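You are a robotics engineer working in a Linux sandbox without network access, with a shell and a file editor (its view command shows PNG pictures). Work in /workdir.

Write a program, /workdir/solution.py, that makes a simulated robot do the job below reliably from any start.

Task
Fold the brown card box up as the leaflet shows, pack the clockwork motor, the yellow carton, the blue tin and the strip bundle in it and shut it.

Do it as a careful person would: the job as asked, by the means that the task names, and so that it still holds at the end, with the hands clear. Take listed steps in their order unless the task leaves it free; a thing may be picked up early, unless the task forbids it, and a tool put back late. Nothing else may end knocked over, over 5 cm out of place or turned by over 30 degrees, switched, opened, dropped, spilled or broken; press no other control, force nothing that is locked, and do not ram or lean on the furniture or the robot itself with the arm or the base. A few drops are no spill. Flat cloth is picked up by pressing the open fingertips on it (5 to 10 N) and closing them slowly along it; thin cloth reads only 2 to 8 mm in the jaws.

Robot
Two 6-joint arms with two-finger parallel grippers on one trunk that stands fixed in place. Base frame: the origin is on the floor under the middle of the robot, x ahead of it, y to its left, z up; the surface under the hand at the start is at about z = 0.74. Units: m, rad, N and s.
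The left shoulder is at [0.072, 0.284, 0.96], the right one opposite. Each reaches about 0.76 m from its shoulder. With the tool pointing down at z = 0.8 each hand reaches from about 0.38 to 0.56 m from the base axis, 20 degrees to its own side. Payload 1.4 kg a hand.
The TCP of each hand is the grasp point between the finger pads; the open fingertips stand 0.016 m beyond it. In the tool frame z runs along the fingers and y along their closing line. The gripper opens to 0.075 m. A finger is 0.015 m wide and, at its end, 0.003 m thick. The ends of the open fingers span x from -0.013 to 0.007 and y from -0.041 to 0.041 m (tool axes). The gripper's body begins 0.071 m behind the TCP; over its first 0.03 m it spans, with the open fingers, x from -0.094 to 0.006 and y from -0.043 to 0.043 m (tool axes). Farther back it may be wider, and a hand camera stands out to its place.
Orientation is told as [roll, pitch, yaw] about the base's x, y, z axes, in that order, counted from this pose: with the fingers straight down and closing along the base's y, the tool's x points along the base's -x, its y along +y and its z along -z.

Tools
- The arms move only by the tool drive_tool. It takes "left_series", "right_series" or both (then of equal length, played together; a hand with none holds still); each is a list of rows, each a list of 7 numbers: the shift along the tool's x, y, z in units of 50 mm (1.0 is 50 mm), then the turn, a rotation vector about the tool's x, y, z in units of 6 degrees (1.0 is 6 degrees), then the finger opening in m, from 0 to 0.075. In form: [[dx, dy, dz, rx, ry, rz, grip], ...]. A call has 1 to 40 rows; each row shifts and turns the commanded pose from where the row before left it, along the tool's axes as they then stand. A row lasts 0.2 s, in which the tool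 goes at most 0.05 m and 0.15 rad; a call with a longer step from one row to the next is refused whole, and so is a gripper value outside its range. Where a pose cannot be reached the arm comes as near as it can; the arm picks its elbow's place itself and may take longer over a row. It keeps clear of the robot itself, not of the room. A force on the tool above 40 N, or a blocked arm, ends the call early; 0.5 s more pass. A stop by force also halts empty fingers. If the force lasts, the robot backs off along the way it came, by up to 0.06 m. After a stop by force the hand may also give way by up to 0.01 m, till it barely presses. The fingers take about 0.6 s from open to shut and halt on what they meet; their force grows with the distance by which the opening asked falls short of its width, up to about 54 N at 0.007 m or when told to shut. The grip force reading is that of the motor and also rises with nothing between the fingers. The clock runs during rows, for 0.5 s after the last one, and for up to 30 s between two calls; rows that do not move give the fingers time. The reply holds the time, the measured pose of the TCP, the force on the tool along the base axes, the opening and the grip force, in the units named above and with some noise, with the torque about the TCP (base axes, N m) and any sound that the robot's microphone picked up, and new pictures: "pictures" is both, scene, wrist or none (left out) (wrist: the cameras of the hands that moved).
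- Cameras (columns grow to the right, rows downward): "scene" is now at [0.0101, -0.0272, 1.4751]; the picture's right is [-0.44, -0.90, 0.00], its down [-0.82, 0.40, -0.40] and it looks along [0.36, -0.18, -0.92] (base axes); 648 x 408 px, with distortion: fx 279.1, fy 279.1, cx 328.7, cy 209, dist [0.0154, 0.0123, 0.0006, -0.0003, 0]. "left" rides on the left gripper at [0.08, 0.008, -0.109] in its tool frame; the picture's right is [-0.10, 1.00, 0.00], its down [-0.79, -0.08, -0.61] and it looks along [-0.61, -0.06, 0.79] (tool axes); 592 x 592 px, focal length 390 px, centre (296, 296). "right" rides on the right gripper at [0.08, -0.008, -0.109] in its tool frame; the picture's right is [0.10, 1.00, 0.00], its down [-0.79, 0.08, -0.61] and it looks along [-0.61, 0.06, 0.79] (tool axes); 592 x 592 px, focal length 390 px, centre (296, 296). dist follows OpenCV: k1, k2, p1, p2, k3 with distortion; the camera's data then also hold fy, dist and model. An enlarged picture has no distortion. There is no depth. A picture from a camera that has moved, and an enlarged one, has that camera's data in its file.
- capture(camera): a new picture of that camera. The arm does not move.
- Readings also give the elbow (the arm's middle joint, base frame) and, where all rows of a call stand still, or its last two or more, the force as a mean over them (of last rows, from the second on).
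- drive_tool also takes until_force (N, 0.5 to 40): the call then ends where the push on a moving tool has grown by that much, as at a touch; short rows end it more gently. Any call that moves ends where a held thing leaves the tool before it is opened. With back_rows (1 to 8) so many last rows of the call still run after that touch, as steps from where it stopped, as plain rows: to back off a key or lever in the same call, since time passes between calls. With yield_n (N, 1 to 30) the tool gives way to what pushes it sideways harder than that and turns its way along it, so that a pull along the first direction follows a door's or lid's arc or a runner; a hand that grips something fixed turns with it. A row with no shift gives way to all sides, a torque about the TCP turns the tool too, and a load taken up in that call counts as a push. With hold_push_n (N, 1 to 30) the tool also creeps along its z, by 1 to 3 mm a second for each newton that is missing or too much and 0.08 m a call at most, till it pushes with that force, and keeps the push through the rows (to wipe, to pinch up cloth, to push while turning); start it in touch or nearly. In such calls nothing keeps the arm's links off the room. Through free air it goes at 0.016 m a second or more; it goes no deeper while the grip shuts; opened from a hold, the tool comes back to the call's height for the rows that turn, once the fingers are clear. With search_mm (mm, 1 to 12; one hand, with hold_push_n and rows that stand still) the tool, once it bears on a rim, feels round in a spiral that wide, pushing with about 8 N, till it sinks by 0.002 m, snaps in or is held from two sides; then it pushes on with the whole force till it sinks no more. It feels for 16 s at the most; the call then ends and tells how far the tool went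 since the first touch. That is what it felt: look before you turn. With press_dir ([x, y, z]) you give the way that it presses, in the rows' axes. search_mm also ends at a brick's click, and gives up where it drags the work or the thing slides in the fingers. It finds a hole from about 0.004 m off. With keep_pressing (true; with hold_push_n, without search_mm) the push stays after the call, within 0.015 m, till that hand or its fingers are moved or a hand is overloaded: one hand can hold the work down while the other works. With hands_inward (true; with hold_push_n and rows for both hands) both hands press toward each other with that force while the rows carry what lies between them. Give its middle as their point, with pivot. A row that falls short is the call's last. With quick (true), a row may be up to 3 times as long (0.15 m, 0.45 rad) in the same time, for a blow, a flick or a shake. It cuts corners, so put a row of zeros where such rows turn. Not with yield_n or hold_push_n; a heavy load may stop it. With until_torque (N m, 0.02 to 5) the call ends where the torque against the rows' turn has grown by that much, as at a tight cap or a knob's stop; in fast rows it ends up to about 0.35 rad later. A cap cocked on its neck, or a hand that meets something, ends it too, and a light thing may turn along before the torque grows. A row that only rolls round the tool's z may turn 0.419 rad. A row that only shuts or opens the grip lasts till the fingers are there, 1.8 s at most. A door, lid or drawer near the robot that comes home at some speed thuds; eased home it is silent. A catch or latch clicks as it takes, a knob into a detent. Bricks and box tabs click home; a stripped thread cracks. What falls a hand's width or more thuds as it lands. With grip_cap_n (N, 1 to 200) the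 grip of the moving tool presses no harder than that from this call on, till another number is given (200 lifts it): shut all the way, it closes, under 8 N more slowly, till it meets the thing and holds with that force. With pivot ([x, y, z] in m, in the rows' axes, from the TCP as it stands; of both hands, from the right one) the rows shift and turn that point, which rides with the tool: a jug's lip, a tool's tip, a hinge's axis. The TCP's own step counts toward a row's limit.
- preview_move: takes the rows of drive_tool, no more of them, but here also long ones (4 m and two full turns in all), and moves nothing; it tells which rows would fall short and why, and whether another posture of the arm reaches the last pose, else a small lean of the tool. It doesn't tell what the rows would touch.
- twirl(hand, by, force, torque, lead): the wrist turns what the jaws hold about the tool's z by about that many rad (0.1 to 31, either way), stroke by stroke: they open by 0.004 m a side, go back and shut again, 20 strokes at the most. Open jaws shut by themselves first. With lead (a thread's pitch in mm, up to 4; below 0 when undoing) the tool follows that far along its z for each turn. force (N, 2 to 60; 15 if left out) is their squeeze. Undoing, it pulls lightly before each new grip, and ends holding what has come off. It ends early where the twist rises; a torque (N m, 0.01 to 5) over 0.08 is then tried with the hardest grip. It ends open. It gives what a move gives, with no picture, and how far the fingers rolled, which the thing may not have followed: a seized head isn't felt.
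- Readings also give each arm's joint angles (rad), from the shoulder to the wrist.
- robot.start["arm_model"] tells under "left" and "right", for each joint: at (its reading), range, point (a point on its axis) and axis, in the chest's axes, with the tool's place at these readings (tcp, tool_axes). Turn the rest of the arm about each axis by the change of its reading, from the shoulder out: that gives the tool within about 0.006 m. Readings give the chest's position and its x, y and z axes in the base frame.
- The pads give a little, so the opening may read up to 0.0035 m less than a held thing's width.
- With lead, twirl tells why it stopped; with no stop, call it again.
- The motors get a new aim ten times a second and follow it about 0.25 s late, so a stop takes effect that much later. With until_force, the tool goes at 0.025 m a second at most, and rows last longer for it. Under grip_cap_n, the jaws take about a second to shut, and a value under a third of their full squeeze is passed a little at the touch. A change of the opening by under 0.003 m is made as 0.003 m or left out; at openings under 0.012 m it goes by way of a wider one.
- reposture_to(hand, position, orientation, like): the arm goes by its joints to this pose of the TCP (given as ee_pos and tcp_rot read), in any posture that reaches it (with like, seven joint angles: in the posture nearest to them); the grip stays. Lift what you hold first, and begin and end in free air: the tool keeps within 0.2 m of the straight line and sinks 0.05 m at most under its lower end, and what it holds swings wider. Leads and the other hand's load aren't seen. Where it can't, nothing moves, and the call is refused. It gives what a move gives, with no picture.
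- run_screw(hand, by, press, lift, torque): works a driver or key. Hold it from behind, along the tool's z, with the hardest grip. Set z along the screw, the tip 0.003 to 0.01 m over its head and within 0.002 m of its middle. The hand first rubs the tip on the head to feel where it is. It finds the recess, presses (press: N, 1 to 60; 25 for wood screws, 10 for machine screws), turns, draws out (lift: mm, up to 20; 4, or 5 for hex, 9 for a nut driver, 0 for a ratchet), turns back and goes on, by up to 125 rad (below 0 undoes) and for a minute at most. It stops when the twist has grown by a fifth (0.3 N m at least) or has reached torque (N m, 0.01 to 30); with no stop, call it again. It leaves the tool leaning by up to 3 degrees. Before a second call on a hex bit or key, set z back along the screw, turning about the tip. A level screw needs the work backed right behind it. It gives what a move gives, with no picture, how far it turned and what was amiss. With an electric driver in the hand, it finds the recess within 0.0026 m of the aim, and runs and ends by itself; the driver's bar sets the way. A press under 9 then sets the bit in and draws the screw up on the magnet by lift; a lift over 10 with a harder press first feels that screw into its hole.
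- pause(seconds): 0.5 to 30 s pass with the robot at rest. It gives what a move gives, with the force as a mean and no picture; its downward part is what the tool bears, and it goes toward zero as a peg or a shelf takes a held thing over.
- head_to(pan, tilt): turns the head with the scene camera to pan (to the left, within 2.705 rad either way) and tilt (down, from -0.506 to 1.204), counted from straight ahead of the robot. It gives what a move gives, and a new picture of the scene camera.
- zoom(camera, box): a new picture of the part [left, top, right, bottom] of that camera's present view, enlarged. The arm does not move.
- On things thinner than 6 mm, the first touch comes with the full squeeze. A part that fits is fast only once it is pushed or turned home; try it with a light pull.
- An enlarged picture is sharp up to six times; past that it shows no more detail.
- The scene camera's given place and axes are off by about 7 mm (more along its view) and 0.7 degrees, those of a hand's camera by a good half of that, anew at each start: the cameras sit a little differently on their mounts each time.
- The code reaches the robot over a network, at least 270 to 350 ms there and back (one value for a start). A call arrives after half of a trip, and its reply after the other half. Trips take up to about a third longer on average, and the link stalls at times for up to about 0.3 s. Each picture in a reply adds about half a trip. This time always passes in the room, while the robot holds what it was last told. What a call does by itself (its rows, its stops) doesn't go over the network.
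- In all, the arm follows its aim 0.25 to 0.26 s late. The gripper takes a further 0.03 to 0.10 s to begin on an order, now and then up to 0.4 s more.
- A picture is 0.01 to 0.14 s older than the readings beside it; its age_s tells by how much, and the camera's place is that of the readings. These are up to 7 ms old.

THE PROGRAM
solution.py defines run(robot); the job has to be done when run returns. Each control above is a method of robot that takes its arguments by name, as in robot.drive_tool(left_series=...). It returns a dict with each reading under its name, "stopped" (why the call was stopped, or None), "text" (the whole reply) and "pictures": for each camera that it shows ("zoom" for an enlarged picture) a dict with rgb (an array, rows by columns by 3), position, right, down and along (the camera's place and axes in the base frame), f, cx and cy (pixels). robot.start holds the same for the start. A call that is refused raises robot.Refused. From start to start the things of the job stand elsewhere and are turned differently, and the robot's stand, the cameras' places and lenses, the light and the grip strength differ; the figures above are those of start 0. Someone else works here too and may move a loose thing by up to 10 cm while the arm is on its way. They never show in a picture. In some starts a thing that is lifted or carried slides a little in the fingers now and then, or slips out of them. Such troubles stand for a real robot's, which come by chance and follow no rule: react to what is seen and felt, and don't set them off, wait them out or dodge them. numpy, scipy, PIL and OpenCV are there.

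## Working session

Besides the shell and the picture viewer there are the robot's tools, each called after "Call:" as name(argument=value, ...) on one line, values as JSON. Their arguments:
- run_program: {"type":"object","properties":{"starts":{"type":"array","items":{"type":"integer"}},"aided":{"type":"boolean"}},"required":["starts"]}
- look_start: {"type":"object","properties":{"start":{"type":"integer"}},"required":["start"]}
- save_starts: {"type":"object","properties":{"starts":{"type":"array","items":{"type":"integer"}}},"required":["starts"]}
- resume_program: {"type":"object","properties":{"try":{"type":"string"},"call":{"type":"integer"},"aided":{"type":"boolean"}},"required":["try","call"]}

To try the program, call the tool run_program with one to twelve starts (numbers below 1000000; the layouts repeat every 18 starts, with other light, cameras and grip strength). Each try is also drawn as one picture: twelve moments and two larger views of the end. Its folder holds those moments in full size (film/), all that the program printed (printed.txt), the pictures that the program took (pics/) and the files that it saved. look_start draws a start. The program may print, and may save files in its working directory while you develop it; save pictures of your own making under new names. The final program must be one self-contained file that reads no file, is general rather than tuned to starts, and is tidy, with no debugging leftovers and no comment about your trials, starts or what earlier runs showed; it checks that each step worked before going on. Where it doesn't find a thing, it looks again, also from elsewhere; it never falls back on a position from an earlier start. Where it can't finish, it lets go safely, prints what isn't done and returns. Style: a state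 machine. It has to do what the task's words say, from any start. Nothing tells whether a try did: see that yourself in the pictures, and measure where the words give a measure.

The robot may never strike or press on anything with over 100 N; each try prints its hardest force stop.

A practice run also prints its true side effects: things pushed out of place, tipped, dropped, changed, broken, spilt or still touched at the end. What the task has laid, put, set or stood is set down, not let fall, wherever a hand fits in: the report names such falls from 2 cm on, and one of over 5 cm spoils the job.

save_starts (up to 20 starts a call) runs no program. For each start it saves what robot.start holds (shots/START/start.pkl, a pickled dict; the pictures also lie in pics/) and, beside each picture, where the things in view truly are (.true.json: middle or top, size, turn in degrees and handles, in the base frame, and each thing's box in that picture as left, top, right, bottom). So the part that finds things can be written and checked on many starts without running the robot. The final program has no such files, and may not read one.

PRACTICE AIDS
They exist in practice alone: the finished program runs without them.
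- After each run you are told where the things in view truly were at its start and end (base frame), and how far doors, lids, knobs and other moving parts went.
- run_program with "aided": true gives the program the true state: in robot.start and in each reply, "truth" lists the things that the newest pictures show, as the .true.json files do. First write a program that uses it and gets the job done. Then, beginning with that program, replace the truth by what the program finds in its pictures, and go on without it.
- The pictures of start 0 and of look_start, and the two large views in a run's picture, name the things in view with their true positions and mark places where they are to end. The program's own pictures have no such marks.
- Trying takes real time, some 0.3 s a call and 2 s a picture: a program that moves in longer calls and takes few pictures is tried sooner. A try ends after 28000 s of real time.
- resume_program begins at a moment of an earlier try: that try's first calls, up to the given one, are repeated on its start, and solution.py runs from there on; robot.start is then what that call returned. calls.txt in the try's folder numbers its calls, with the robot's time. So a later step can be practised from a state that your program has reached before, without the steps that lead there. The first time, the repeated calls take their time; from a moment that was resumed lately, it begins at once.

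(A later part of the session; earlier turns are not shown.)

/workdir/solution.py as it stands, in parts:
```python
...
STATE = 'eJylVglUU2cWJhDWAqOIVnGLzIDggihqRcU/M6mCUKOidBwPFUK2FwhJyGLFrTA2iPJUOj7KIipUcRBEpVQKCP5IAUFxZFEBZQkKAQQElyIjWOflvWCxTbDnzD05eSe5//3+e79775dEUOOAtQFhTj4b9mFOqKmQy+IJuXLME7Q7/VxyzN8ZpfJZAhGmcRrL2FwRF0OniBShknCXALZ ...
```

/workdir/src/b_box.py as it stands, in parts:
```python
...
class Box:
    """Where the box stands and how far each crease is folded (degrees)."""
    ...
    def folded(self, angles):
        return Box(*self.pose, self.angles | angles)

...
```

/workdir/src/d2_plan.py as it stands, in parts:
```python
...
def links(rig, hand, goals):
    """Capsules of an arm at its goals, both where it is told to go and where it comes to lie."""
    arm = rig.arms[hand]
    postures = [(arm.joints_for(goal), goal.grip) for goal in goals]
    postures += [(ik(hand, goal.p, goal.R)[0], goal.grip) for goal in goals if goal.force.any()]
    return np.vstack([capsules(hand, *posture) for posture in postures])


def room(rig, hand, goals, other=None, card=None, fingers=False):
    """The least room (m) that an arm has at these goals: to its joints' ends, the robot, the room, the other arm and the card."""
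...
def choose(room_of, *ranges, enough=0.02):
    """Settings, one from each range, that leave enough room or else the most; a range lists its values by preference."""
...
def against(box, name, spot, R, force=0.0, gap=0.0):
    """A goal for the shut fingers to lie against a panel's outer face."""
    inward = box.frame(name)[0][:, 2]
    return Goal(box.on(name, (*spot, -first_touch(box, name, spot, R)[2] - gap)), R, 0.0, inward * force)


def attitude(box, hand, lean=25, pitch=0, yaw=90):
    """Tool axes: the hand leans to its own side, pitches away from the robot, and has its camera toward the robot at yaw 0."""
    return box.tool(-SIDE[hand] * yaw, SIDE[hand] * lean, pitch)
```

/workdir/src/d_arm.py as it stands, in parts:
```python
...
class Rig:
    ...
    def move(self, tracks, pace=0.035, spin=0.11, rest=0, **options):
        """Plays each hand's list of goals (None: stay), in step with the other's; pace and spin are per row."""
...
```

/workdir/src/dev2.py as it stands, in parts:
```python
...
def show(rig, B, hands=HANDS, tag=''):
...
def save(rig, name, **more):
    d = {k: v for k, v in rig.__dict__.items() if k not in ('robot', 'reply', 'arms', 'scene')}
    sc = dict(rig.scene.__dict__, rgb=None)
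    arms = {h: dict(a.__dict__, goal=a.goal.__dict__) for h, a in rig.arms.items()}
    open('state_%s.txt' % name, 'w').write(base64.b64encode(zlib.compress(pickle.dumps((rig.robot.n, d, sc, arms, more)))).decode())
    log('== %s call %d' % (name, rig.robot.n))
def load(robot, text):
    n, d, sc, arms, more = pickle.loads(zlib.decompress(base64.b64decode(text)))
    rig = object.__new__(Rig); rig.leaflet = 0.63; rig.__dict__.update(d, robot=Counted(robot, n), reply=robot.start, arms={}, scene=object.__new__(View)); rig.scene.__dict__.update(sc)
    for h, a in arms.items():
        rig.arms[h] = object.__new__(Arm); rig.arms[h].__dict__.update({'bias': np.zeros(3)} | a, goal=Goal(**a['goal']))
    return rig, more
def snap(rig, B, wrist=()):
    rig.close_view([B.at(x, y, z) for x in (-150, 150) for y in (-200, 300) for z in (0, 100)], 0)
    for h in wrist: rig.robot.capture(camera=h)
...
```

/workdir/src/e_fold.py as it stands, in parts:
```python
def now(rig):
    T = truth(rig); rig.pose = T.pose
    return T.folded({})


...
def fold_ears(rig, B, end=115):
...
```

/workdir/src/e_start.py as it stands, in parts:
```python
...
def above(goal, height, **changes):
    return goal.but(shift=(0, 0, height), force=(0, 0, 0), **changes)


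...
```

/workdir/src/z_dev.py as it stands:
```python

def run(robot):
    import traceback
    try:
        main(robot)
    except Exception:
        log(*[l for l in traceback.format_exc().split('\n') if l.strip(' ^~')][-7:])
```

```bash
cd /workdir && cat src/dev2.py src/e_fold.py e2.py; cat mk2.sh last.sh
```

```text
import pickle, time
_log = open('log.txt', 'w', buffering=1)
np.set_printoptions(precision=1, suppress=True, linewidth=200)
def log(*a): print(*a, file=_log)
NAMES = {'left side': 'far', 'right side': 'near', 'left front ear': 'far front ear', 'right front ear': 'near front ear', 'front wall': 'front', 'wall top': 'top', 'inner wall': 'inner',
         'left back ear': 'far back ear', 'right back ear': 'near back ear', 'back wall': 'back', 'lid': 'lid', 'left lid wing': 'far wing', 'right lid wing': 'near wing', 'lid flap': 'flap'}
SHORT = {'far': 'FS', 'near': 'NS', 'far front ear': 'FFE', 'near front ear': 'NFE', 'front': 'FW', 'top': 'WT', 'inner': 'IW', 'far back ear': 'FBE', 'near back ear': 'NBE', 'back': 'BW', 'lid': 'LID', 'far wing': 'FWG', 'near wing': 'NWG', 'flap': 'FL'}
def true_box(r):
    T = {t['name']: t for t in r.get('truth', [])}
    if 'brown card box' not in T: return None
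    b = T['brown card box']; yaw = b['yaw'] % 360
    ang = {v: T['brown card box ' + k]['now'] for k, v in NAMES.items() if 'brown card box ' + k in T}
    P = [(np.array(PANELS[v][1]), np.array(T['brown card box ' + k]['pivot'][:2]) * 1000) for k, v in NAMES.items() if 'brown card box ' + k in T and PANELS[v][0] == 'base']
    B = Box(*b['centre'][:2], yaw, ang); B.tilt = b['tilt']; B.z = b['centre'][2]; B.seen = set(ang); B.T = T
    if len(P) > 1 and b['tilt'] == 0:
        a = np.array([p[0] for p in P] + [(0, 0)], float); w = np.array([p[1] for p in P] + [np.array(b['centre'][:2]) * 1000])
        a0, w0 = a - a.mean(0), w - w.mean(0)
        y2 = np.degrees(np.arctan2((a0[:, 0] * w0[:, 1] - a0[:, 1] * w0[:, 0]).sum(), (a0 * w0).sum())) % 360
        y2 = np.clip(y2, yaw - .5, yaw + .5); c = (w.mean(0) - turn(Z, y2)[:2, :2] @ a.mean(0)) / 1000
        B.__init__(*c, y2, ang)
    return B
def show(rig, B, hands=HANDS, tag=''):
    f = lambda v: ' '.join('%.0f' % x for x in v)
    r = rig.reply; out = ['%.0f%s' % (r['t'], tag and ' ' + tag)]
    for h in hands:
        a = rig.arms[h]
        out.append('%s[%s]e[%s]F[%s]%s' % (h[0], f(B.local(a.p)), f((a.p - a.goal.p) @ B.R * 1000), f(a.force @ B.R), 'o%.1f' % (a.opening * 1000) if a.opening > 0.0005 else ''))
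    T = truth(rig)
    if T: out += ['| %s %.0f%s' % (f(B.local(T.origin)[:2]), (T.pose[2] - B.pose[2] + 180) % 360 - 180, '/%.0f' % T.tilt if T.tilt else '')] + ['%s%.0f' % (SHORT[k], T.angles[k]) for k in SHORT if abs(T.angles[k]) > 1.5]
    log(*out)
    for line in r['text'].split('\n'):
        if line.strip() and not any(line.startswith(k) for k in ['t:', 'left_', 'right_', 'chest', 'head pan', 'left joints allow', 'right joints allow', 'stops so far']): log('   #', line[:150])
CN = 'upper elbow fore j4 j5 j6 rail1 rail2 stalk cam f f f f'.split()
_plan = Rig.plan
def _checked(self, tracks, pace, spin):
    rows = _plan(self, tracks, pace, spin)
    for h, G in rows.items():
        m = [self.arms[h].room(g) for g in G]; k = int(np.argmin(m))
        if m[k] < 0.01: log('   !! ik', h, k, len(G), np.array2string(self.arms[h].joints_for(G[k]), precision=2), round(m[k], 2))
        m = [body_clearance(capsules(h, self.arms[h].joints_for(g), g.grip)) for g in G]; k = int(np.argmin(m))
        if m[k] < 0: log('   !! body', h, k, len(G), round(m[k], 3))
        m = [(lambda c: (np.minimum(c[:, 2], c[:, 5]) - c[:, 6]).min() - TABLE)(capsules(h, ik(h, g.p, g.R)[0], g.grip)[2:10]) for g in G]; k = int(np.argmin(m))
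        if m[k] < 0.02: log('   !! low', h, k, len(G), round(m[k], 3))
    n = len(G); at = lambda h, k: rows[h][k] if h in rows else self.arms[h].goal
    gs = [clearance(*[capsules(h, self.arms[h].joints_for(at(h, k)), at(h, k).grip) for h in HANDS]) for k in range(n)]
    if min(gs) < 0.005:
        k = int(np.argmin(gs)); A, C = [capsules(h, self.arms[h].joints_for(at(h, k)), at(h, k).grip) for h in HANDS]
        D = np.array([[clearance(a[None], c[None]) for c in C] for a in A]); i, j = np.unravel_index(D.argmin(), D.shape)
        log('   !! gap', k, n, round(min(gs), 3), CN[i], CN[j])
    return rows
Rig.plan = _checked
import base64, zlib
class Counted:
    def __init__(s, robot, n=0): s._r, s.n, s.start, s.Refused = robot, n, robot.start, robot.Refused; s.truth = robot.start.get('truth', [])
    def __getattr__(s, name):
        def f(**k):
            r = getattr(s._r, name)(**k); s.n += 1
            s.truth = r.get('truth', s.truth)
            return r
        return f
def truth(rig):
    T = true_box({'truth': rig.robot.truth})
    if T is None: return None
    g = getattr(rig, 'gauge', None)
    if g is not None:
        a, b = g; R = turn(Z, b[2] - a[2])[:2, :2]
        T.__init__(*(b[:2] + R @ (T.pose[:2] - a[:2])), T.pose[2] + b[2] - a[2], T.angles)
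    if hasattr(rig, 'last'):
        for k in PANELS:
            if k not in T.seen: T.angles[k] = rig.last.get(k, 0.0)
    rig.last = dict(T.angles)
    return T
def save(rig, name, **more):
    d = {k: v for k, v in rig.__dict__.items() if k not in ('robot', 'reply', 'arms', 'scene')}
    sc = dict(rig.scene.__dict__, rgb=None)
    arms = {h: dict(a.__dict__, goal=a.goal.__dict__) for h, a in rig.arms.items()}
    open('state_%s.txt' % name, 'w').write(base64.b64encode(zlib.compress(pickle.dumps((rig.robot.n, d, sc, arms, more)))).decode())
    log('== %s call %d' % (name, rig.robot.n))
def load(robot, text):
    n, d, sc, arms, more = pickle.loads(zlib.decompress(base64.b64decode(text)))
    rig = object.__new__(Rig); rig.leaflet = 0.63; rig.__dict__.update(d, robot=Counted(robot, n), reply=robot.start, arms={}, scene=object.__new__(View)); rig.scene.__dict__.update(sc)
    for h, a in arms.items():
        rig.arms[h] = object.__new__(Arm); rig.arms[h].__dict__.update({'bias': np.zeros(3)} | a, goal=Goal(**a['goal']))
    return rig, more
def snap(rig, B, wrist=()):
    rig.close_view([B.at(x, y, z) for x in (-150, 150) for y in (-200, 300) for z in (0, 100)], 0)
    for h in wrist: rig.robot.capture(camera=h)
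def peek(rig, B, x, y, z, r=90):
    rig.close_view([B.at(x + a, y + b, z) for a in (-r, r) for b in (-r, r)], 0)
def pad(B, x, y, z, R, grip, side, force=(0, 0, 0)):
    """goal with the pad tip of the finger lying toward box direction `side` at x,y,z"""
    s = np.sign(R[:, 1] @ B.R @ np.array(side, float))
    return Goal(B.at(x, y, z) - s * grip / 2 * R[:, 1] - 0.005 * R[:, 0], R, grip, B.R @ np.array(force, float))
def GG(B, x, y, z, R, grip=0.0, force=(0, 0, 0)):
    return Goal(B.at(x, y, z) - 0.005 * R[:, 0], R, grip, B.R @ np.array(force, float))
cs = lambda a: (np.cos(np.radians(a)), np.sin(np.radians(a)))
def now(rig):
    T = truth(rig); rig.pose = T.pose
    return T.folded({})


def push_far_side(rig, B):
    th0 = B.angles['far']
    def push(a, y, lean, t, yaw, f=None, gap=0):
        c, s = cs(a); w = cs(t + 7); f = min(5.5, (a - th0) * 0.2) if f is None else f
        if a < 95 + t: x, z = -91.5 - 55.3 * c - 1.5 * s - 14 * w[1] - 3, 1.5 + 55.3 * s - 1.5 * c - 14 * w[0]
        else: x, z = -91.5 - 42 * c - 4.5 * s, 1.5 + 42 * s - 1.5 * c
        d = np.array([cs(min(90 - a, 20))[0], 0, cs(min(90 - a, 20))[1]])
        return finger(B, 'left', (x - gap, y, max(z, 3)), lean, t, yaw, force=f * d / (d @ [s, 0, c]))
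    k = choose(lambda *k: room(rig, 'left', [push(th0, *k, gap=12), push(138, *k)]), (-25, -40), (30, 20, 40), (5, 10, 15, 20, 25), (90, 105))
    hold = holder(rig, 'right', B, (-15, 0, 15), (30, 45, 60), (-3, 0, -18), [push(a, *k) for a in (50, 90, 138)], [B, B.folded({'far': 135})])
    rig.move({'right': [above(hold, 0.08), above(hold, 0.01), hold.but(force=(0, 0, -18))], 'left': [above(push(th0, *k, gap=12), 0.05), push(th0, *k, gap=12), None]}); show(rig, B)
    rig.move({'left': [push(a, *k) for a in (th0, 30, 40, 50, 60, 75, 90, 105, 120, 138)], 'right': [hold]}, pace=0.015); show(rig, B)
    crease_side(rig, B, 'far', k, hold)
    B = now(rig)
    push = lambda a, y, *k, **o: against(B.folded({'near': a}), 'near', (134, y), attitude(B, 'left', *k), **o)
    other = links(rig, 'right', [hold])
    k = choose(lambda *k: room(rig, 'left', [push(60, *k, gap=10), push(150, *k, force=15)], other), (-25, -40), (30, 20, 40), (15, 25, 5), (90, 105))
    rig.move({'left': [above(push(60, *k, gap=10), 0.07), push(60, *k, gap=10)], 'right': [hold.but(force=(0, 0, -16))]})
    rig.move({'left': [push(a, *k, force=(a - 60) / 20) for a in (70, 90, 110, 130)]}, pace=0.015); show(rig, B)
    crease_side(rig, B, 'near', k, hold)


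def crease_side(rig, B, name, k, hold):
    s = 1 if name == 'near' else -1
    push = lambda a, **o: against(B.folded({name: a}), name, (s * 134, k[0]), attitude(B, 'left', *k[1:]), **o)
    rig.move({'left': [push(135, force=4), push(142, force=10), push(152, force=15)]}, pace=0.012, rest=20); show(rig, B)
    rig.move({'left': [push(135, force=3), push(110), push(80, gap=10), above(push(80, gap=10), 0.05)], 'right': [hold.but(force=(0, 0, -16))]}, pace=0.025); show(rig, B)


def fold_ears(rig, B, end=115):
    for side, s in (('near', 1), ('far', -1)):
        name = side + ' front ear'; e0 = B.angles[name]
        def push(a, lean, pitch, yaw, f=None, gap=0):
            return against(B.folded({name: a}), name, (s * 102, -127), attitude(B, 'left', lean, pitch, yaw), np.clip((a - e0) * 0.08, 0, 1.5) if f is None else f, gap)
        other = links(rig, 'right', [rig.arms['right'].goal])
        def merit(*k):
            height = max(abs(first_touch(B.folded({name: a}), name, (s * 102, -127), attitude(B, 'left', *k))[0]) for a in (e0, 30, 60)) - 90
            return min(room(rig, 'left', [push(e0, *k, gap=14), push(90, *k), push(end, *k)], other), (42 - height) / 1000)
        k = choose(merit, (45, 35, 55), (10, 20, 0), (90, 120, 60, 30, 0))
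        rig.move({'left': [above(push(e0, *k, gap=14), 0.08), push(e0, *k, gap=14)]})
        rig.move({'left': [push(a, *k) for a in np.linspace(e0, 40, 4)]}, pace=0.015); show(rig, B, ['left'])
        rig.move({'left': [push(a, *k) for a in np.linspace(60, end, 4)]}, pace=0.015, rest=10); show(rig, B, ['left'])
        rig.move({'left': [push(80, *k, 0), push(60, *k, 0, 6), above(push(60, *k, 0, 6), 0.08)]}, pace=0.025); show(rig, B, ['left'])


def front_goal(B, y, z, lean=8, g=0.04, F=(0, 0, 0), side=-Y, pitch=15, x=0):
    return pad(B, x, y, z, turn(B.R @ X, lean) @ B.tool(0, 0, pitch), g, side, F)


def start_front(rig, B):
    P = lambda *k, **o: front_goal(B, *k, pitch=0, **o)
    rig.move({'left': [P(-207, 90), P(-207, 10)]})
    rig.touch_down({'left': P(-207, 0)})
    rig.move({'left': [P(-207, -2), P(-191, -2.5), P(-195, -2.5, F=(0, 6, -1))]}, pace=0.006)
    def lift(a, t, N, f=None):
        c, s = cs(a); f = min(2.5, a * 0.15 + 0.3) if f is None else f
        return P(-81.5 - 115 * c, 115 * s, t, F=N * np.array([0, c, -s]) + f * np.array([0, s, c]))
    rig.move({'left': [lift(a, 8 - a / 5, min(9, 7 + a / 8)) for a in (4, 9, 15, 22, 32)]}, pace=0.01, rest=2); show(rig, B, ['left'])
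    rig.move({'left': [lift(20, 4, 4, f=0), lift(10, 4, 1, f=0), P(-210, 20)]}, pace=0.025); show(rig, B, ['left'])


def raise_front(rig, B):
    P = lambda *k: front_goal(B, *k)
    def chain(fw, wt, g=0.0, F=0, depth=28):
        p = B.local(B.folded({'front': fw, 'top': wt, 'inner': 0}).on('inner', (0, -197 + depth, 1.5))); c, s = cs(fw)
        return P(p[1], p[2], 90 - fw - wt, g, (0, F * s, F * c))
    g = 0.05
    rig.move({'left': [P(-215, 20, 45, g), P(-210, 1, 45, g)]})
    rig.move({'left': [P(-192, 1, 45, g), P(-180, 6, 48, g), P(-168, 16, 48, g), chain(0, 45, g), chain(0, 45)]}, pace=0.01, rest=2); show(rig, B, ['left'])
    rig.move({'left': [chain(*k) for k in ((15, 40, 0, 4), (35, 35, 0, 4), (60, 30, 0, 3), (80, 25, 0, 2), (87, 25, 0, 2))]}, pace=0.015); show(rig, B, ['left'])
    rig.move({'left': [chain(70, 25), chain(55, 25, 0.04), chain(55, 25, 0.04, depth=-25)]}, pace=0.015); show(rig, B)


def hold_near_side(rig, B):
    def H(x, z, g, F=(0, 0, 0), t=0): return finger(B, 'right', (x, 20, z), 35, t, 90, g, F)
    rig.move({'right': [above(rig.arms['right'].goal, 0.005), above(rig.arms['right'].goal, 0.08), H(108, 85, 0.05), H(100, 15, 0.05)]})
    rig.move({'right': [H(96, 10, 0.03), H(93, 3, 0.012, (0, 0, -6)), H(91.5, 3, 0, (0, 0, -6), -2), H(91.5, 3, 0, (0, -2, -15), -2)]}, pace=0.015, rest=1); show(rig, B)


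def roll_front(rig, B):
    P = lambda y, z, lean, g, F=(0, 0, 0): front_goal(B, y, z, lean, g, F, Y)
    rig.move({'left': [P(-100, 140, 20, .06), P(-165, 130, 25, .06), P(-155, 80, 25, .06)]})
    for k in ((-120, 90, 20, .06, (0, 1, 0)), (-85, 95, 15, .06, (0, 2, 0)), (-58, 86, 10, .06, (0, 2, -1)), (-44, 70, 5, .06, (0, 0, -3)), (-42, 56, 5, .06, (0, -1, -4)), (-43, 42, 0, .06, (0, -2, -5)), (-48, 30, 0, .055, (0, -3, -5))):
        rig.move({'left': [P(*k)]}, pace=0.012, rest=1); show(rig, B, ['left'])
    snap(rig, B); now(rig); save(rig, 'over')
    for g in (0.04, 0.02, 0.0):
        rig.move({'left': [P(-78 + g * 500, 24, 0, g, (0, 0, -3))]}, pace=0.012, rest=2); show(rig, B, ['left'])
    rig.move({'left': [P(-63, 26, 0, 0.03), P(-63, 100, 0, 0.03), P(-160, 130, 20, 0.03)]}, pace=0.02); show(rig, B)


def main(robot):
    rig, more = load(robot, STATE); snap(rig, Box(*rig.pose))
    for step in (start_front, raise_front, roll_front):
        step(rig, now(rig)); snap(rig, now(rig)); save(rig, step.__name__)
#!/bin/bash
# mk2.sh exp.py [run state]
cd /workdir; cat src/a_kin.py src/b_box.py src/c_see.py src/d_arm.py src/d2_plan.py src/dev2.py src/e_*.py $1 src/z_dev.py > solution.py
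if [ -n "$2" ]; then echo "STATE = '$(cat runs/$2*/state_$3.txt)'" >> solution.py; echo "$(basename runs/$2*) $(grep "== $3 " runs/$2*/log.txt | tail -1)"; else echo "STATE = None" >> solution.py; fi
python3 -m py_compile solution.py
#!/bin/bash
# last.sh cols scale pattern
cd /workdir; R=$(ls -d runs/* | sort -V | tail -1); cut -c1-210 $R/log.txt | tail -${4:-200}; [ -n "$1" ] && python3 mont.py pics/a.png $1 $2 $(ls $R/pics/*.png | grep -v /000_ | grep -E "$3")
```

```bash
cd /workdir && cat src/c_see.py src/e_start.py src/z_dev.py; cat s1.py; cat dry.py
```

```text
# ---------------------------------------------------------------- pictures


class View:
    """A picture with its camera. The rows of axes are the picture's right, its down and its line of sight."""

    def __init__(self, picture, gain):
        self.rgb = np.asarray(picture['rgb'], np.float32) * np.float32(gain)
        self.position = np.array(picture['position'], float)
        self.axes = matrix(rotvec(np.array([picture[k] for k in ('right', 'down', 'along')], float)))
        self.focal = np.array([picture['f'], picture.get('fy', picture['f'])])
        self.centre = np.array([picture['cx'], picture['cy']], float)
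        self.dist = picture.get('dist')
        self.size = np.array(self.rgb.shape[1::-1])

    def moved(self, change):
        view = object.__new__(View)
        view.__dict__.update(self.__dict__, position=self.position + change[:3], axes=self.axes @ matrix(change[3:6]).T)
        return view

    def project(self, points):
        local = (points - self.position) @ self.axes.T
        xy = local[..., :2] / np.maximum(local[..., 2:], 1e-3)
        if self.dist is not None:
            k1, k2, p1, p2, k3 = self.dist
            x, y = xy[..., 0], xy[..., 1]
            r2 = x * x + y * y
            radial = 1 + r2 * (k1 + r2 * (k2 + r2 * k3))
            xy = np.stack([x * radial + 2 * p1 * x * y + p2 * (r2 + 2 * x * x), y * radial + p1 * (r2 + 2 * y * y) + 2 * p2 * x * y], -1)
        return self.centre + self.focal * xy

    def ray(self, pixel):
        return unit(np.r_[(np.asarray(pixel) - self.centre) / self.focal, 1.0] @ self.axes)

    def shows(self, pixels, margin=3):
        return ((pixels > margin) & (pixels < self.size - margin)).all(-1)

    def sample(self, pixels):
        at = np.clip(pixels - 0.5, -9, 2000).astype(np.float32)
        return cv2.remap(self.rgb, at[..., 0], at[..., 1], cv2.INTER_LINEAR)


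def white_balance(camera, picture):
    """Gains that turn grey things grey: the walls and arms for the head camera, the gripper's body for a hand's."""
    rgb = np.asarray(picture['rgb'], float)
    pixels = rgb.reshape(-1, 3)
    bright = pixels.sum(1) > np.percentile(pixels.sum(1), 75)
    grey = np.median(pixels[bright], 0) if camera == 'scene' else rgb[510:, 130:460].mean((0, 1))
    return grey.mean() / grey


def warmth(rgb):
    """About 0.16 on the brown card, 0 on the robot and -0.1 on the table."""
    return (rgb[..., 0] - rgb[..., 2]) / (rgb.sum(-1) + 10)


def is_card(rgb):
    red, green, blue = np.moveaxis(rgb, -1, 0)
    return (warmth(rgb) > 0.09) & (warmth(rgb) < 0.27) & (green > blue + 0.25 * (red - blue)) & (green < red + 3)


def table_grid(cell, x_range=(0.05, 0.85), y_range=(-0.75, 0.7), height=0.0):
    x, y = np.meshgrid(np.arange(*x_range, cell), np.arange(*y_range, cell), indexing='ij')
    return np.stack([x, y, np.full_like(x, TABLE + height)], -1)


def find_blank(view, cell=0.006):
    """The flat blank's place, roughly, by laying its outline over the table seen from above."""
    grid = table_grid(cell, (-0.3, 1.15), (-0.8, 0.8))
    rgb = view.sample(view.project(grid))
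    evidence = is_card(rgb).astype(np.float32) - (warmth(rgb) < -0.04)
    half = int(0.37 / cell)
    best = (0.0, None)
    for yaw in range(0, 360, 3):
        mask = np.zeros((2 * half + 1,) * 2, np.uint8)
        for panel in PANELS.values():
            corners = np.array(panel[3]) @ turn(Z, yaw)[:2, :2].T / 1000 / cell + half
            cv2.fillPoly(mask, [np.round(corners[:, ::-1] * 16).astype(np.int32)], 1, shift=4)
        pattern = 2.0 * mask - cv2.dilate(mask, np.ones((7, 7), np.uint8))
        score = cv2.matchTemplate(evidence, pattern.astype(np.float32), cv2.TM_CCORR) / mask.sum()
        i, j = np.unravel_index(score.argmax(), score.shape)
        if score[i, j] > best[0]:
            best = (score[i, j], Box(*grid[i + half, j + half, :2], yaw))
    return best[1] if best[0] > 0.55 else None


def blank_outline(box):
    points = np.vstack([EDGES[name][0] for name in PANELS])
    normals = np.vstack([EDGES[name][1] for name in PANELS])
    free = ~np.any([inside(panel[3], points + 4 * normals) for panel in PANELS.values()], 0)
    return box.on('base', np.c_[points[free], np.full(free.sum(), CARD)]), np.c_[normals[free], np.zeros(free.sum())] @ box.R.T


def image_normals(view, points, outward, tangent):
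    pixels = view.project(points)
    along = view.project(points + 0.001 * tangent) - pixels
    normals = along[:, ::-1] * [1, -1] / (np.linalg.norm(along, axis=1, keepdims=True) + 1e-9)
    return pixels, normals * np.sign(((view.project(points + 0.001 * outward) - pixels) * normals).sum(1, keepdims=True))


def card_rim(view, pixels, normals, reach):
    """Along each normal, the place where card gives way to table, and whether there is one."""
    steps = np.arange(-reach - 4, reach + 10.1, 0.5)
    rgb = view.sample(pixels[:, None] + normals[:, None] * steps[:, None])
    warm = warmth(rgb)
    fall = -ndimage.gaussian_filter1d(rgb[..., 0] - rgb[..., 2], 1.5, axis=1, order=1)
    fits = (np.roll(warm, 6, 1) > 0.09) & (np.min([np.roll(warm, -k, 1) for k in (6, 10, 14, 19)], 0) < -0.035)
    score = np.where(fits & (np.abs(steps) <= reach), fall, 0)
    rows, k = np.arange(len(pixels)), np.clip(score.argmax(1), 1, len(steps) - 2)
    before, peak, after = fall[rows, k - 1], fall[rows, k], fall[rows, k + 1]
    offset = steps[k] + 0.5 * np.clip((before - after) / (2 * (before - 2 * peak + after) - 1e-9), -1, 1)
    return pixels + normals * offset[:, None], (score[rows, k] > 1.5) & view.shows(pixels)


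def locate_camera(view, box, reaches, spread):
    """Shift and turn of the camera that lay the flat blank's outline on the picture, with their weight matrix."""
    points, outward = blank_outline(box)
    change = np.zeros(6)
    for reach in reaches:
        pixels, normals = image_normals(view.moved(change), points, outward, np.cross(Z, outward))
        rim, found = card_rim(view, pixels, normals, reach)
        if found.sum() < 40:
            return None

        def misfit(x):
            return np.r_[((view.moved(x).project(points[found]) - rim[found]) * normals[found]).sum(1), x / spread]

        fit = least_squares(misfit, change, loss='cauchy', f_scale=max(reach / 5, 0.6), x_scale=0.002, max_nfev=12)
        change = fit.x
    if np.percentile(np.abs(fit.fun), 70) > 0.8:
        return None
    return change, fit.jac[:-6].T @ fit.jac[:-6]


def finger_apexes(view):
    """Pixels of the two open fingertips in a hand camera's picture with card behind them."""
    warm = cv2.GaussianBlur(warmth(view.rgb), (0, 0), 0.8)
    apexes = []
    for left in (150, 360):
        window = warm[205:310, left:left + 90]
        finger, card = np.percentile(window[-30:], 10), np.median(window[:20])
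        mask = cv2.resize(window, None, fx=4, fy=4, interpolation=cv2.INTER_CUBIC) < (finger + card) / 2
        labels, _ = ndimage.label(cv2.morphologyEx(mask.astype(np.uint8), cv2.MORPH_OPEN, np.ones((9, 9), np.uint8)))
        v, u = np.nonzero(labels == np.bincount(labels[-1], minlength=2)[1:].argmax() + 1)
        if card - finger < 0.06 or len(v) < 2000 or v.min() < 8:
            return None
        top = v < v.min() + 16
        apexes.append((left + (u[top].mean() + 0.5) / 4, 205 + (v[top].mean() + 0.5) / 4))
    return np.array(apexes)


def is_table(rgb):
    red, green, blue = np.moveaxis(rgb, -1, 0)
    return (warmth(rgb) < -0.045) & (green > red + 0.3 * (blue - red))


def table_extent(view, box, cell=0.005):
    """The table's near edge (x) and its left end (y), as far as the picture shows them."""
    grid = table_grid(cell, y_range=(-0.9, 0.9))
    blue = cv2.morphologyEx(is_table(view.sample(view.project(grid))).astype(np.uint8), cv2.MORPH_OPEN, np.ones((5, 5), np.uint8))
    labels, _ = ndimage.label(blue)
    seen = grid[(np.bincount(labels.ravel()) > 300)[labels] & (labels > 0)]
    return np.percentile(seen[:, 0], 0.5), max(np.percentile(seen[:, 1], 99.9), box.origin[1] + 0.35)


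def tool(yaw=0.0, about_x=0.0, about_y=0.0):
    return turn(Y, about_y) @ turn(X, about_x) @ turn(Z, yaw) @ DOWN


def parked(rig, hand):
    return Goal([0.29, min(rig.wall - 0.14, 0.4) if hand == 'left' else -0.46, 0.94], tool(), OPEN)


def reachable(rig, hand, goal, room=0.15):
    """Whether the arm takes this pose with room to spare and clear of the robot's own plate and the wall."""
    q, left = ik(hand, goal.p, goal.R)
    parts = capsules(hand, q, goal.grip)[3:]
    ends, radii = np.vstack([parts[:, :3], parts[:, 3:6]]), np.tile(parts[:, 6], 2)
    return left > room and ((ends[:, 0] - radii > 0.185) | (ends[:, 2] - radii > 0.97)).all() and (ends[:, 1] + radii < rig.wall - 0.02).all()


def looking_at(rig, hand, target, yaw, lean, pitch, distance, off_axis=20.0):
    """A pose near the one given from which the hand's camera has target this far off the fingers' direction."""
    s, angle = SIDE[hand], np.radians(off_axis)
    changes = [(a, b, c) for a in range(-40, 41, 20) for b in range(-10, 21, 10) for c in range(-30, 31, 10)]
    for a, b, c in sorted(changes, key=lambda change: np.linalg.norm(np.multiply(change, (0.5, 1, 1)))):
        R = tool(-s * (yaw + a), -s * (lean + b), pitch + c)
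        goal = Goal(target - R @ ([0.08, 0, -0.125] + distance * np.array([-np.sin(angle), 0, np.cos(angle)])), R, OPEN)
        if reachable(rig, hand, goal) and goal.p[2] > TABLE + 0.06:
            return goal
    return None


SURVEY = ((90, 70, 0, -10, 0.23, 32), (110, 90, 30, 0, 0.3, 20), (100, 45, 20, -20, 0.33, 20), (90, 0, 25, -10, 0.3, 20), (120, 10, -5, -20, 0.28, 20))


def survey(rig):
    box = find_blank(rig.scene)
    rig.edge, rig.wall = table_extent(rig.scene, box)
    rig.move({hand: [rig.arms[hand].goal.but(shift=(0, 0, 0.01)), parked(rig, hand)] for hand in HANDS})
    box = find_blank(rig.aim_head(-0.1, 1.1))
    if box is None:
        raise Failed('the blank is not in view')
    view = rig.close_view(blank_outline(box)[0])
    box = calibrate(rig, box, [shot(rig, None, view, box)])
    shots = [shot(rig, None, view, box)]
    for hand in HANDS:
        s, arm = SIDE[hand], rig.arms[hand]
        mounts = []
        for along, *pose in SURVEY:
            goal = looking_at(rig, hand, box.at(0, 70 - s * along, 0), *pose)
            if goal is not None:
                rig.move({hand: [goal]}, pictures='wrist')
                view = rig.hand_view(hand)
                mounts.append(arm.measure_mount(view))
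                shots.append(shot(rig, hand, view, box))
        log(hand, [None if m is None else (m * 1000).round(1) for m in mounts], [x is not None for x in shots])
        arm.mount[:3] = np.median([m for m in mounts if m is not None], 0)
        rig.move({hand: [parked(rig, hand)]})
    return calibrate(rig, box, [x for x in shots if x is not None])


def press(box, hand, x, y, force, yaw=90, lean=30, pitch=0):
    """Shut fingertips pressing on the flat card."""
    s = SIDE[hand]
    return Goal(box.at(x, y, CARD + 2), box.tool(-s * yaw, s * lean, pitch), 0.0, (0, 0, -force))


def above(goal, height, **changes):
    return goal.but(shift=(0, 0, height), force=(0, 0, 0), **changes)


def slide_blank(rig, box, target, push=7.0):
    """Draws the blank over the table with a fingertip of each hand."""
    spots = {'left': (0, -70), 'right': (0, 190)}
    start = {hand: press(box, hand, *spots[hand], push, 70, 25) for hand in HANDS}
    rig.move({hand: [above(start[hand], 0.09), above(start[hand], 0.02)] for hand in HANDS})
    tracks = {hand: [start[hand]] for hand in HANDS}
    for t in np.linspace(0, 1, 5):
        now = Box(*(box.pose + t * (target.pose - box.pose)))
        for hand in HANDS:
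            way = target.at(*spots[hand], 0) - box.at(*spots[hand], 0)
            goal = press(now, hand, *spots[hand], push, 70, 25)
            tracks[hand].append(goal.but(force=goal.force + 0.45 * push * way / (np.linalg.norm(way) + 0.005)))
    rig.move(tracks, pace=0.012, rest=1)
    show(rig, target)
    rig.move({hand: [above(tracks[hand][-1], 0.003), above(tracks[hand][-1], 0.06)] for hand in HANDS}, pace=0.02)



def run(robot):
    import traceback
    try:
        main(robot)
    except Exception:
        log(*[l for l in traceback.format_exc().split('\n') if l.strip(' ^~')][-7:])
def main(robot):
    rig, more = load(robot, STATE)
    B = Box(*rig.pose); snap(rig, B)
    hold = GG(B, -120, 0, 3, B.tool(-90, 25, 10), 0, (0, 0, -15))
    g = 0.04; y = 20
    R = lambda t, l=28: B.tool(90, -l, t)
    rig.move({'left': [above(hold, 0.08), above(hold, 0.01)], 'right': [pad(B, 156, y, 80, R(8), g, X), pad(B, 156, y, 10, R(8), g, X)]})
    rig.touch_down({'left': hold, 'right': pad(B, 156, y, 0, R(8), g, X)})
    rig.move({'right': [pad(B, 156, y, -2, R(8), g, X), pad(B, 141, y, -2.5, R(8), g, X), pad(B, 145, y, -2.5, R(8), g, X, (-6, 0, -1))], 'left': [hold, hold, hold.but(force=B.R @ [2, 0, -15])]}, pace=0.006); show(rig, B)
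    def lift(a, t, d, N, l=28, f=None, g=g):
        c, s = cs(a); f = min(1.5, a * 0.07 + 0.3) if f is None else f
        p = B.local(B.at(-91.5 + 238 * c, y, 238 * s) + d / 1000 * R(t, 0)[:, 2])
        return pad(B, *p, R(t, l), g, X, N * np.array([-c, 0, -s]) + f * np.array([-s, 0, c]))
    for aa in ((4, 9), (15, 22), (30, 38), (45,), (52,)):
        rig.move({'right': [lift(a, 8, 0, min(11, 7 + a / 6)) for a in aa]}, pace=0.02); show(rig, B)
    rig.move({'right': [lift(a, 8, 0, 4, f=0) for a in (40, 30, 20)]}, pace=0.025); show(rig, B)
    rig.move({'right': [pad(B, 150, y, 60, R(10), g, X), pad(B, 160, y, 30, R(12), 0.06, X)], 'left': [hold]}, pace=0.02); show(rig, B)
    snap(rig, B, ['right']); save(rig, 'set')
    g = 0.06
    rig.move({'right': [pad(B, 156, y, -1, R(12), g, X), pad(B, 141, y, -1, R(12), g, X), pad(B, 143, y, -1, R(12), g, X, (-4, 0, 0))]}, pace=0.01); show(rig, B)
    for k in ((8, 25, 5, 4, 28), (15, 45, 10, 4, 25), (22, 50, 28, 1, 25), (32, 52, 30, 0, 25), (42, 48, 32, 0, 25), (55, 35, 32, 0, 25)):
        rig.move({'right': [lift(*k, g=g)]}, pace=0.02); show(rig, B)
    rig.move({'right': [lift(55, 35, 32, 0, 25, g=0)]}, rest=2); show(rig, B)
    snap(rig, B, ['right']); save(rig, 'up')
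"""kinematic dry run of a resumed solution.py"""
import os,sys; os.chdir('/tmp'); G={}
exec(open('/workdir/solution.py').read(),G); import numpy as np
class Robot:

    start={'truth':[]}
    class Refused(Exception): pass
    def __getattr__(s,n):
        def f(**k):
            r={'stopped':None,'text':'','t':0,'pictures':{}}
            for h,a in RIG[0].arms.items():
                p,R=G['fk'](h,G['ik'](h,np.maximum(a.goal.p,[-9,-9,0.742])+a.bias,a.goal.R)[0]-a.offset+a.sag)[:2]
                r[h+'_ee_pos']=p-0.016*R[:,2]; r[h+'_tcp_rot']=G['Rot'].from_matrix(R@G['DOWN']).as_euler('xyz'); r[h+'_opening']=a.goal.grip; r[h+'_grasp_force']=0; r[h+'_ft_force']=-a.goal.force
            return r
        return f
RIG=[]; load=G['load']
def ld(r,t):
    rig,m=load(r,t); RIG.append(rig); rig.reply={'t':0,'text':''}; return rig,m
G['load']=ld; G['snap']=G['peek']=lambda *a,**k:None
tr=G['truth']; G['truth']=lambda rig: G['Box'](*rig.pose,getattr(rig,'last',{})) if sys._getframe(1).f_code.co_name!='show' else None
G['run'](Robot())
L=open('log.txt').read().split('\n')
for i,l in enumerate(L):
    if '!!' in l or 'Error' in l or 'choose' in l: print(l[:600],'->',next((x[:40] for x in L[i+1:] if '!!' not in x),''))
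print('dry done',len(L))
```

```bash
cd /workdir && cat runs/047*/log.txt | cut -c1-220; ls runs/047*/pics | tail; cat runs/041*/log.txt | cut -c1-220
```

```text
   touch left -0.7 1.5 [-0.  -0.4 -3.7]
198 l[-5 -140 60]e[-0 19 -1]F[0 6 -1]o40.5 | -0 0 0 FS82 NS85 FFE63 NFE62 FW4 WT47 IW15 FBE-15 NBE-23 BW2
200 l[-5 -192 19]e[-0 -2 -4]F[-0 0 1]o39.9 | -0 0 0 FS82 NS85 FFE63 NFE62 WT18 FBE-15 NBE-23 BW2
== start_front call 84
207 l[-6 -159 28]e[-1 1 3]F[0 0 -0]o2.1 | -0 -0 -0 FS82 NS85 FFE63 NFE62 FW5 WT33 IW6 FBE-15 NBE-23 BW2
211 l[-6 -71 87]e[-1 1 -1]F[0 2 0]o2.1 | -1 -1 -1 FS73 NS78 FFE88 NFE88 FW86 WT26 IW2 FBE-15 NBE-22 BW2
214 l[-4 -109 132]e[1 -0 -3]F[0 -0 1]o39.6 r[-8 45 7]e[2 2 2]F[-1 -1 -18] | -1 -1 -1 FS73 NS78 FFE68 NFE73 FW40 WT22 FBE-15 NBE-22 BW2
== raise_front call 89
218 l[-5 -147 82]e[0 2 1]F[-0 1 -0]o59.4 | 0 0 0 FS73 NS78 FFE77 NFE80 FW56 WT26 IW2 FBE-15 NBE-22 BW2
220 l[-4 -109 91]e[1 6 2]F[-0 1 -0]o59.4 | 0 0 0 FS73 NS78 FFE85 NFE86 FW77 WT29 IW3 FBE-15 NBE-22 BW2
222 l[-4 -81 86]e[1 7 4]F[-0 1 -2]o59.4 | 0 0 0 FS74 NS78 FFE97 NFE94 FW89 WT38 IW7 FBE-15 NBE-22 BW2
224 l[-5 -71 79]e[-0 3 10]F[-1 0 -7]o59.4 | 0 0 0 FS76 NS79 FFE103 NFE98 FW92 WT38 IW24 FBE-15 NBE-22 BW2
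225 l[-6 -68 70]e[-1 4 15]F[-1 -0 -10]o59.7 | 0 0 0 FS78 NS79 FFE104 NFE97 FW92 WT34 IW43 FBE-15 NBE-22 BW2
226 l[-7 -66 67]e[-2 7 24]F[-2 -2 -13]o59.7 | 0 0 0 FS79 NS80 FFE106 NFE107 FW93 WT30 IW55 FBE-15 NBE-22 BW2
228 l[-7 -64 64]e[-2 11 33]F[-3 -2 -17]o56.7 | 0 0 0 FS80 NS80 FFE106 NFE106 FW93 WT28 IW62 FBE-15 NBE-22 BW2
== over call 98
230 l[-6 -57 62]e[-2 21 37]F[-4 -0 -16]o40.2 | 0 0 0 FS81 NS81 FFE106 NFE106 FW93 WT30 IW63 FBE-15 NBE-22 BW2
232 l[-7 -63 64]e[-2 15 39]F[-4 1 -17]o21.9 | -1 0 0 FS81 NS81 FFE106 NFE106 FW92 WT32 IW61 FBE-15 NBE-22 BW2
234 l[-10 -70 66]e[-5 8 41]F[-4 2 -18] | -1 1 -0 FS82 NS82 FFE99 NFE99 FW92 WT44 IW45 FBE-15 NBE-22 BW2
237 l[-6 -174 125]e[-1 1 -1]F[0 -0 1]o30.0 r[-7 46 8]e[2 2 2]F[-1 -1 -19] | -1 1 -0 FS82 NS82 FFE81 NFE99 FW51 WT22 IW34 FBE-15 NBE-22 BW2
== roll_front call 103
114_zoom.json
114_zoom.png
121_zoom.json
121_zoom.png
127_zoom.json
127_zoom.png
137_zoom.json
137_zoom.png
143_zoom.json
143_zoom.png
257 l[-2 -97 132]e[1 -1 -5]F[0 -0 2]o39.6 r[85 2 17]e[-7 -3 5]F[0 -0 -1]o9.9 | -13 1 -2 FS69 NS78 FFE74 NFE87 FW50 WT16 IW2 BW3
260 l[-1 -97 132]e[1 -1 -5]F[0 -0 2]o39.6 r[81 3 7]e[-11 -3 2]F[1 -1 -14]o2.1 | -10 1 -1 FS69 NS90 FFE74 NFE87 FW49 WT16 IW2 NBE-2 BW3
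== held call 115
262 l[-5 -184 69]e[-0 -1 1]F[0 0 -0]o59.4 | -10 1 -1 FS69 NS90 FFE74 NFE87 FW49 WT16 IW2 NBE-2 BW3
264 l[-2 -146 81]e[3 3 0]F[0 0 0]o59.4 | -10 1 -1 FS68 NS90 FFE77 NFE88 FW61 WT16 IW2 NBE-2 BW3
266 l[-1 -108 90]e[3 7 1]F[-0 1 -0]o59.4 | -10 1 -1 FS68 NS90 FFE87 NFE89 FW83 WT18 IW3 NBE-2 BW3
268 l[-1 -84 85]e[3 4 3]F[-1 1 -2]o59.4 | -10 1 -1 FS68 NS90 FFE100 NFE90 FW90 WT32 IW9 NBE-2 BW3
269 l[-2 -72 75]e[3 2 6]F[-1 0 -5]o59.4 | -10 1 -1 FS72 NS90 FFE112 NFE90 FW90 WT53 IW14 NBE-2 BW3
271 l[-3 -70 67]e[2 2 13]F[-2 -0 -9]o59.4 | -10 1 -1 FS77 NS90 FFE119 NFE91 FW90 WT64 IW14 NBE-2 BW3
272 l[-3 -68 66]e[2 5 23]F[-2 -2 -14]o59.4 | -10 1 -1 FS81 NS90 FFE124 NFE104 FW91 WT68 IW15 NBE-2 BW3
274 l[-4 -64 58]e[1 11 26]F[-3 -3 -15]o54.0 | -10 1 -1 FS91 NS90 FFE129 NFE101 FW91 WT80 IW16 NBE-2 BW3
== over call 124
277 l[-3 -59 57]e[1 19 32]F[-4 -0 -15]o40.5 | -10 1 -1 FS91 NS90 FFE128 NFE90 FW90 WT81 IW15 NBE-2 BW3
278 l[-5 -66 60]e[0 12 34]F[-4 1 -16]o23.1 | -10 2 -1 FS91 NS89 FFE127 NFE100 FW91 WT84 IW11 NBE-2 BW3
280 l[-6 -70 62]e[-1 8 37]F[-4 1 -17] | -10 2 -2 FS87 NS90 FFE114 NFE92 FW90 WT84 IW4 NBE-2 BW3
283 l[-4 -175 124]e[0 -1 -2]F[0 -0 1]o30.0 r[80 3 7]e[-11 -3 2]F[1 -1 -14]o2.1 | -10 2 -2 FS74 NS90 FFE75 NFE87 FW51 WT47 IW4 NBE-2 BW3
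== locked call 129
```

```bash
cd /workdir && python3 - <<'E'
import re
s=open('src/e_fold.py').read()
s=s.replace("def fold_ears(rig, B, end=115):","def fold_ears(rig, B, end=152):")
s=s.replace("np.linspace(60, end, 4)]}, pace=0.015, rest=10)","np.linspace(60, end, 6)]}, pace=0.015, rest=20)")
s=s.replace("rig.move({'left': [push(80, *k, 0), push(60, *k, 0, 6), above(push(60, *k, 0, 6), 0.08)]}","rig.move({'left': [push(120, *k, 0.5), push(95, *k, 0), push(78, *k, 0, 6), above(push(78, *k, 0, 6), 0.08)]}")
s+='''

def true_sides(rig, B):
    other = links(rig, 'right', [rig.arms['right'].goal])
    for name, s in (('far', -1), ('near', 1)):
        push = lambda a, y, *k, **o: against(B.folded({name: a}), name, (s * 134, y), attitude(B, 'left', *k), **o)
        a0 = B.angles[name]
        k = choose(lambda *k: room(rig, 'left', [push(a0, *k, gap=12), push(95, *k, force=4)], other), (-25, -40), (30, 20, 40), (15, 25, 5), (90, 105))
        rig.move({'left': [above(push(a0, *k, gap=12), 0.06), push(a0, *k, gap=12)]})
        rig.move({'left': [push(a0, *k), push(97, *k, force=3)]}, pace=0.012, rest=3); show(rig, B, ['left'])
        rig.move({'left': [push(85, *k, gap=10), above(push(85, *k, gap=10), 0.06)]}, pace=0.025); show(rig, B, ['left'])
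'''
open('src/e_fold.py','w').write(s)
E
cat > e2.py <<'E'
def main(robot):
    rig, more = load(robot, STATE); snap(rig, Box(*rig.pose))
    for step in (fold_ears, true_sides, start_front, raise_front, roll_front):
        step(rig, now(rig)); snap(rig, now(rig)); save(rig, step.__name__)
E
./mk2.sh e2.py 044 push_far_side && python3 dry.py
```

```text
044_start5 == push_far_side call 67
   choose [45, 10, 90] 15 9 -> 0 l[68 -121 12]e[2 -1 -1]F[-1 1 0]
   choose [45, 10, 30] 16 13 -> 0 l[-67 -120 15]e[-2 -0 1]F[1 1 -0]
   choose [-25, 30, 15, 90] 20 7 -> 0 l[-97 -25 47]e[-3 0 2]F[3 0 -0]
   choose [-25, 30, 15, 90] 20 7 -> 0 l[94 -26 43]e[2 -1 -1]F[-3 -0 -0]
dry done 38
```

Call:
resume_program(try="044_start5", call=67, aided=true)

```text
start 5: the program ran to its end; ended at 255 s after 39 calls; force stops 0; side effects: spares box front is still touched; spares box inner is still touched; picture: runs/048_start5/film.png
truly, at the start (base frame, m): brown card box middle [0.406, -0.016, 0.741], turned -170.0 degrees; brown card box inside top [0.406, -0.018, 0.743], turned -170.0 degrees; yellow carton middle [0.293, 0.322, 0.751], turned 83.0 degrees; blue tin middle [0.36, 0.245, 0.751], turned 101.0 degrees; strip bundle middle [0.418, -0.434, 0.748], turned 124.0 degrees; brown card box right back ear middle [0.307, -0.143, 0.741], turned to 0.0 degrees (shut 90.0, open 0.0); brown card box right front ear middle [0.27, 0.069, 0.741], turned to -0.0 degrees (shut 90.0, open 0.0); brown card box right lid wing middle [0.336, -0.248, 0.741], turned to 0.0 degrees (shut 90.0, open 0.0); brown card box right side middle [0.288, -0.037, 0.741], turned to 0.0 degrees (shut 90.0, open 0.0); brown card box back wall middle [0.425, -0.124, 0.741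], turned to -0.0 degrees (shut 90.0, open 0.0); brown card box wall top middle [0.382, 0.122, 0.741], turned to -0.0 degrees (shut 90.0, open 0.0); brown card box inner wall middle [0.377, 0.152, 0.741], turned to -0.0 degrees (shut 90.0, open 0.0); brown card box front wall middle [0.387, 0.091, 0.741], turned to -0.0 degrees (shut 90.0, open 0.0); brown card box lid middle [0.442, -0.226, 0.741], turned to 0.0 degrees (shut 90.0, open 0.0); brown card box lid flap middle [0.459, -0.324, 0.741], turned to 0.0 degrees (shut 90.0, open 0.0); brown card box left back ear middle [0.542, -0.102, 0.741], turned to 0.0 degrees (shut 90.0, open 0.0)
truly, at the end (base frame, m): brown card box middle [0.42, -0.015, 0.742], turned -178.0 degrees; clockwork motor middle [0.646, -0.328, 0.751], turned 173.0 degrees; brown card box inside top [0.42, -0.016, 0.744], turned -178.0 degrees; yellow carton middle [0.293, 0.322, 0.751], turned 83.0 degrees; blue tin middle [0.36, 0.245, 0.751], turned 101.0 degrees; strip bundle middle [0.418, -0.434, 0.748], turned 124.0 degrees; brown card box inner wall middle [0.417, 0.051, 0.773], turned to 75.2 degrees (shut 90.0, open 0.0); brown card box wall top middle [0.417, 0.065, 0.798], turned to 83.9 degrees (shut 90.0, open 0.0); brown card box front wall middle [0.416, 0.068, 0.77], turned to 88.5 degrees (shut 90.0, open 0.0); brown card box back wall middle [0.424, -0.124, 0.743], turned to 2.7 degrees (shut 90.0, open 0.0); brown card box right front ear middle [0.354, 0.061, 0.77], turned to 89.5 degrees (shut 90.0, open 0.0); brown card box left front ear middle [0.479, 0.066, 0.771], turned to 89.5 degrees (shut 90.0, open 0.0); brown card box left side middle [0.511, -0.011, 0.77], turned to 89.0 degrees (shut 90.0, open 0.0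); brown card box left back ear middle [0.523, -0.117, 0.769], turned to -15.2 degrees (shut 90.0, open 0.0); brown card box right side middle [0.328, -0.018, 0.77], turned to 89.3 degrees (shut 90.0, open 0.0); brown card box right back ear middle [0.32, -0.124, 0.769], turned to -22.9 degrees (shut 90.0, open 0.0)
truly, parts that move: brown card box right back ear turns from 90 (shut) to 0 (open) degrees: 0 at the start, -22.9 to 0 on the way, -22.9 at the end; brown card box right front ear turns from 90 (shut) to 0 (open) degrees: -0 at the start, -22.9 to 149.4 on the way, 89.5 at the end; brown card box right lid wing turns from 90 (shut) to 0 (open) degrees: 0 at the start, 0 to 0 on the way, 0 at the end; brown card box right side turns from 90 (shut) to 0 (open) degrees: 0 at the start, 0 to 92 on the way, 89.3 at the end; brown card box back wall turns from 90 (shut) to 0 (open) degrees: -0 at the start, -0 to 2.7 on the way, 2.7 at the end; brown card box wall top turns from 90 (shut) to 0 (open) degrees: -0 at the start, -0.1 to 97.2 on the way, 83.9 at the end; brown card box inner wall turns from 90 (shut) to 0 (open) degrees: -0 at the start, -0 to 77 on the way, 75.2 at the end; brown card box front wall turns from 90 (shut) to 0 (open) degrees: -0 at the start, -0 to 90.5 on the way, 88.5 at the end
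```

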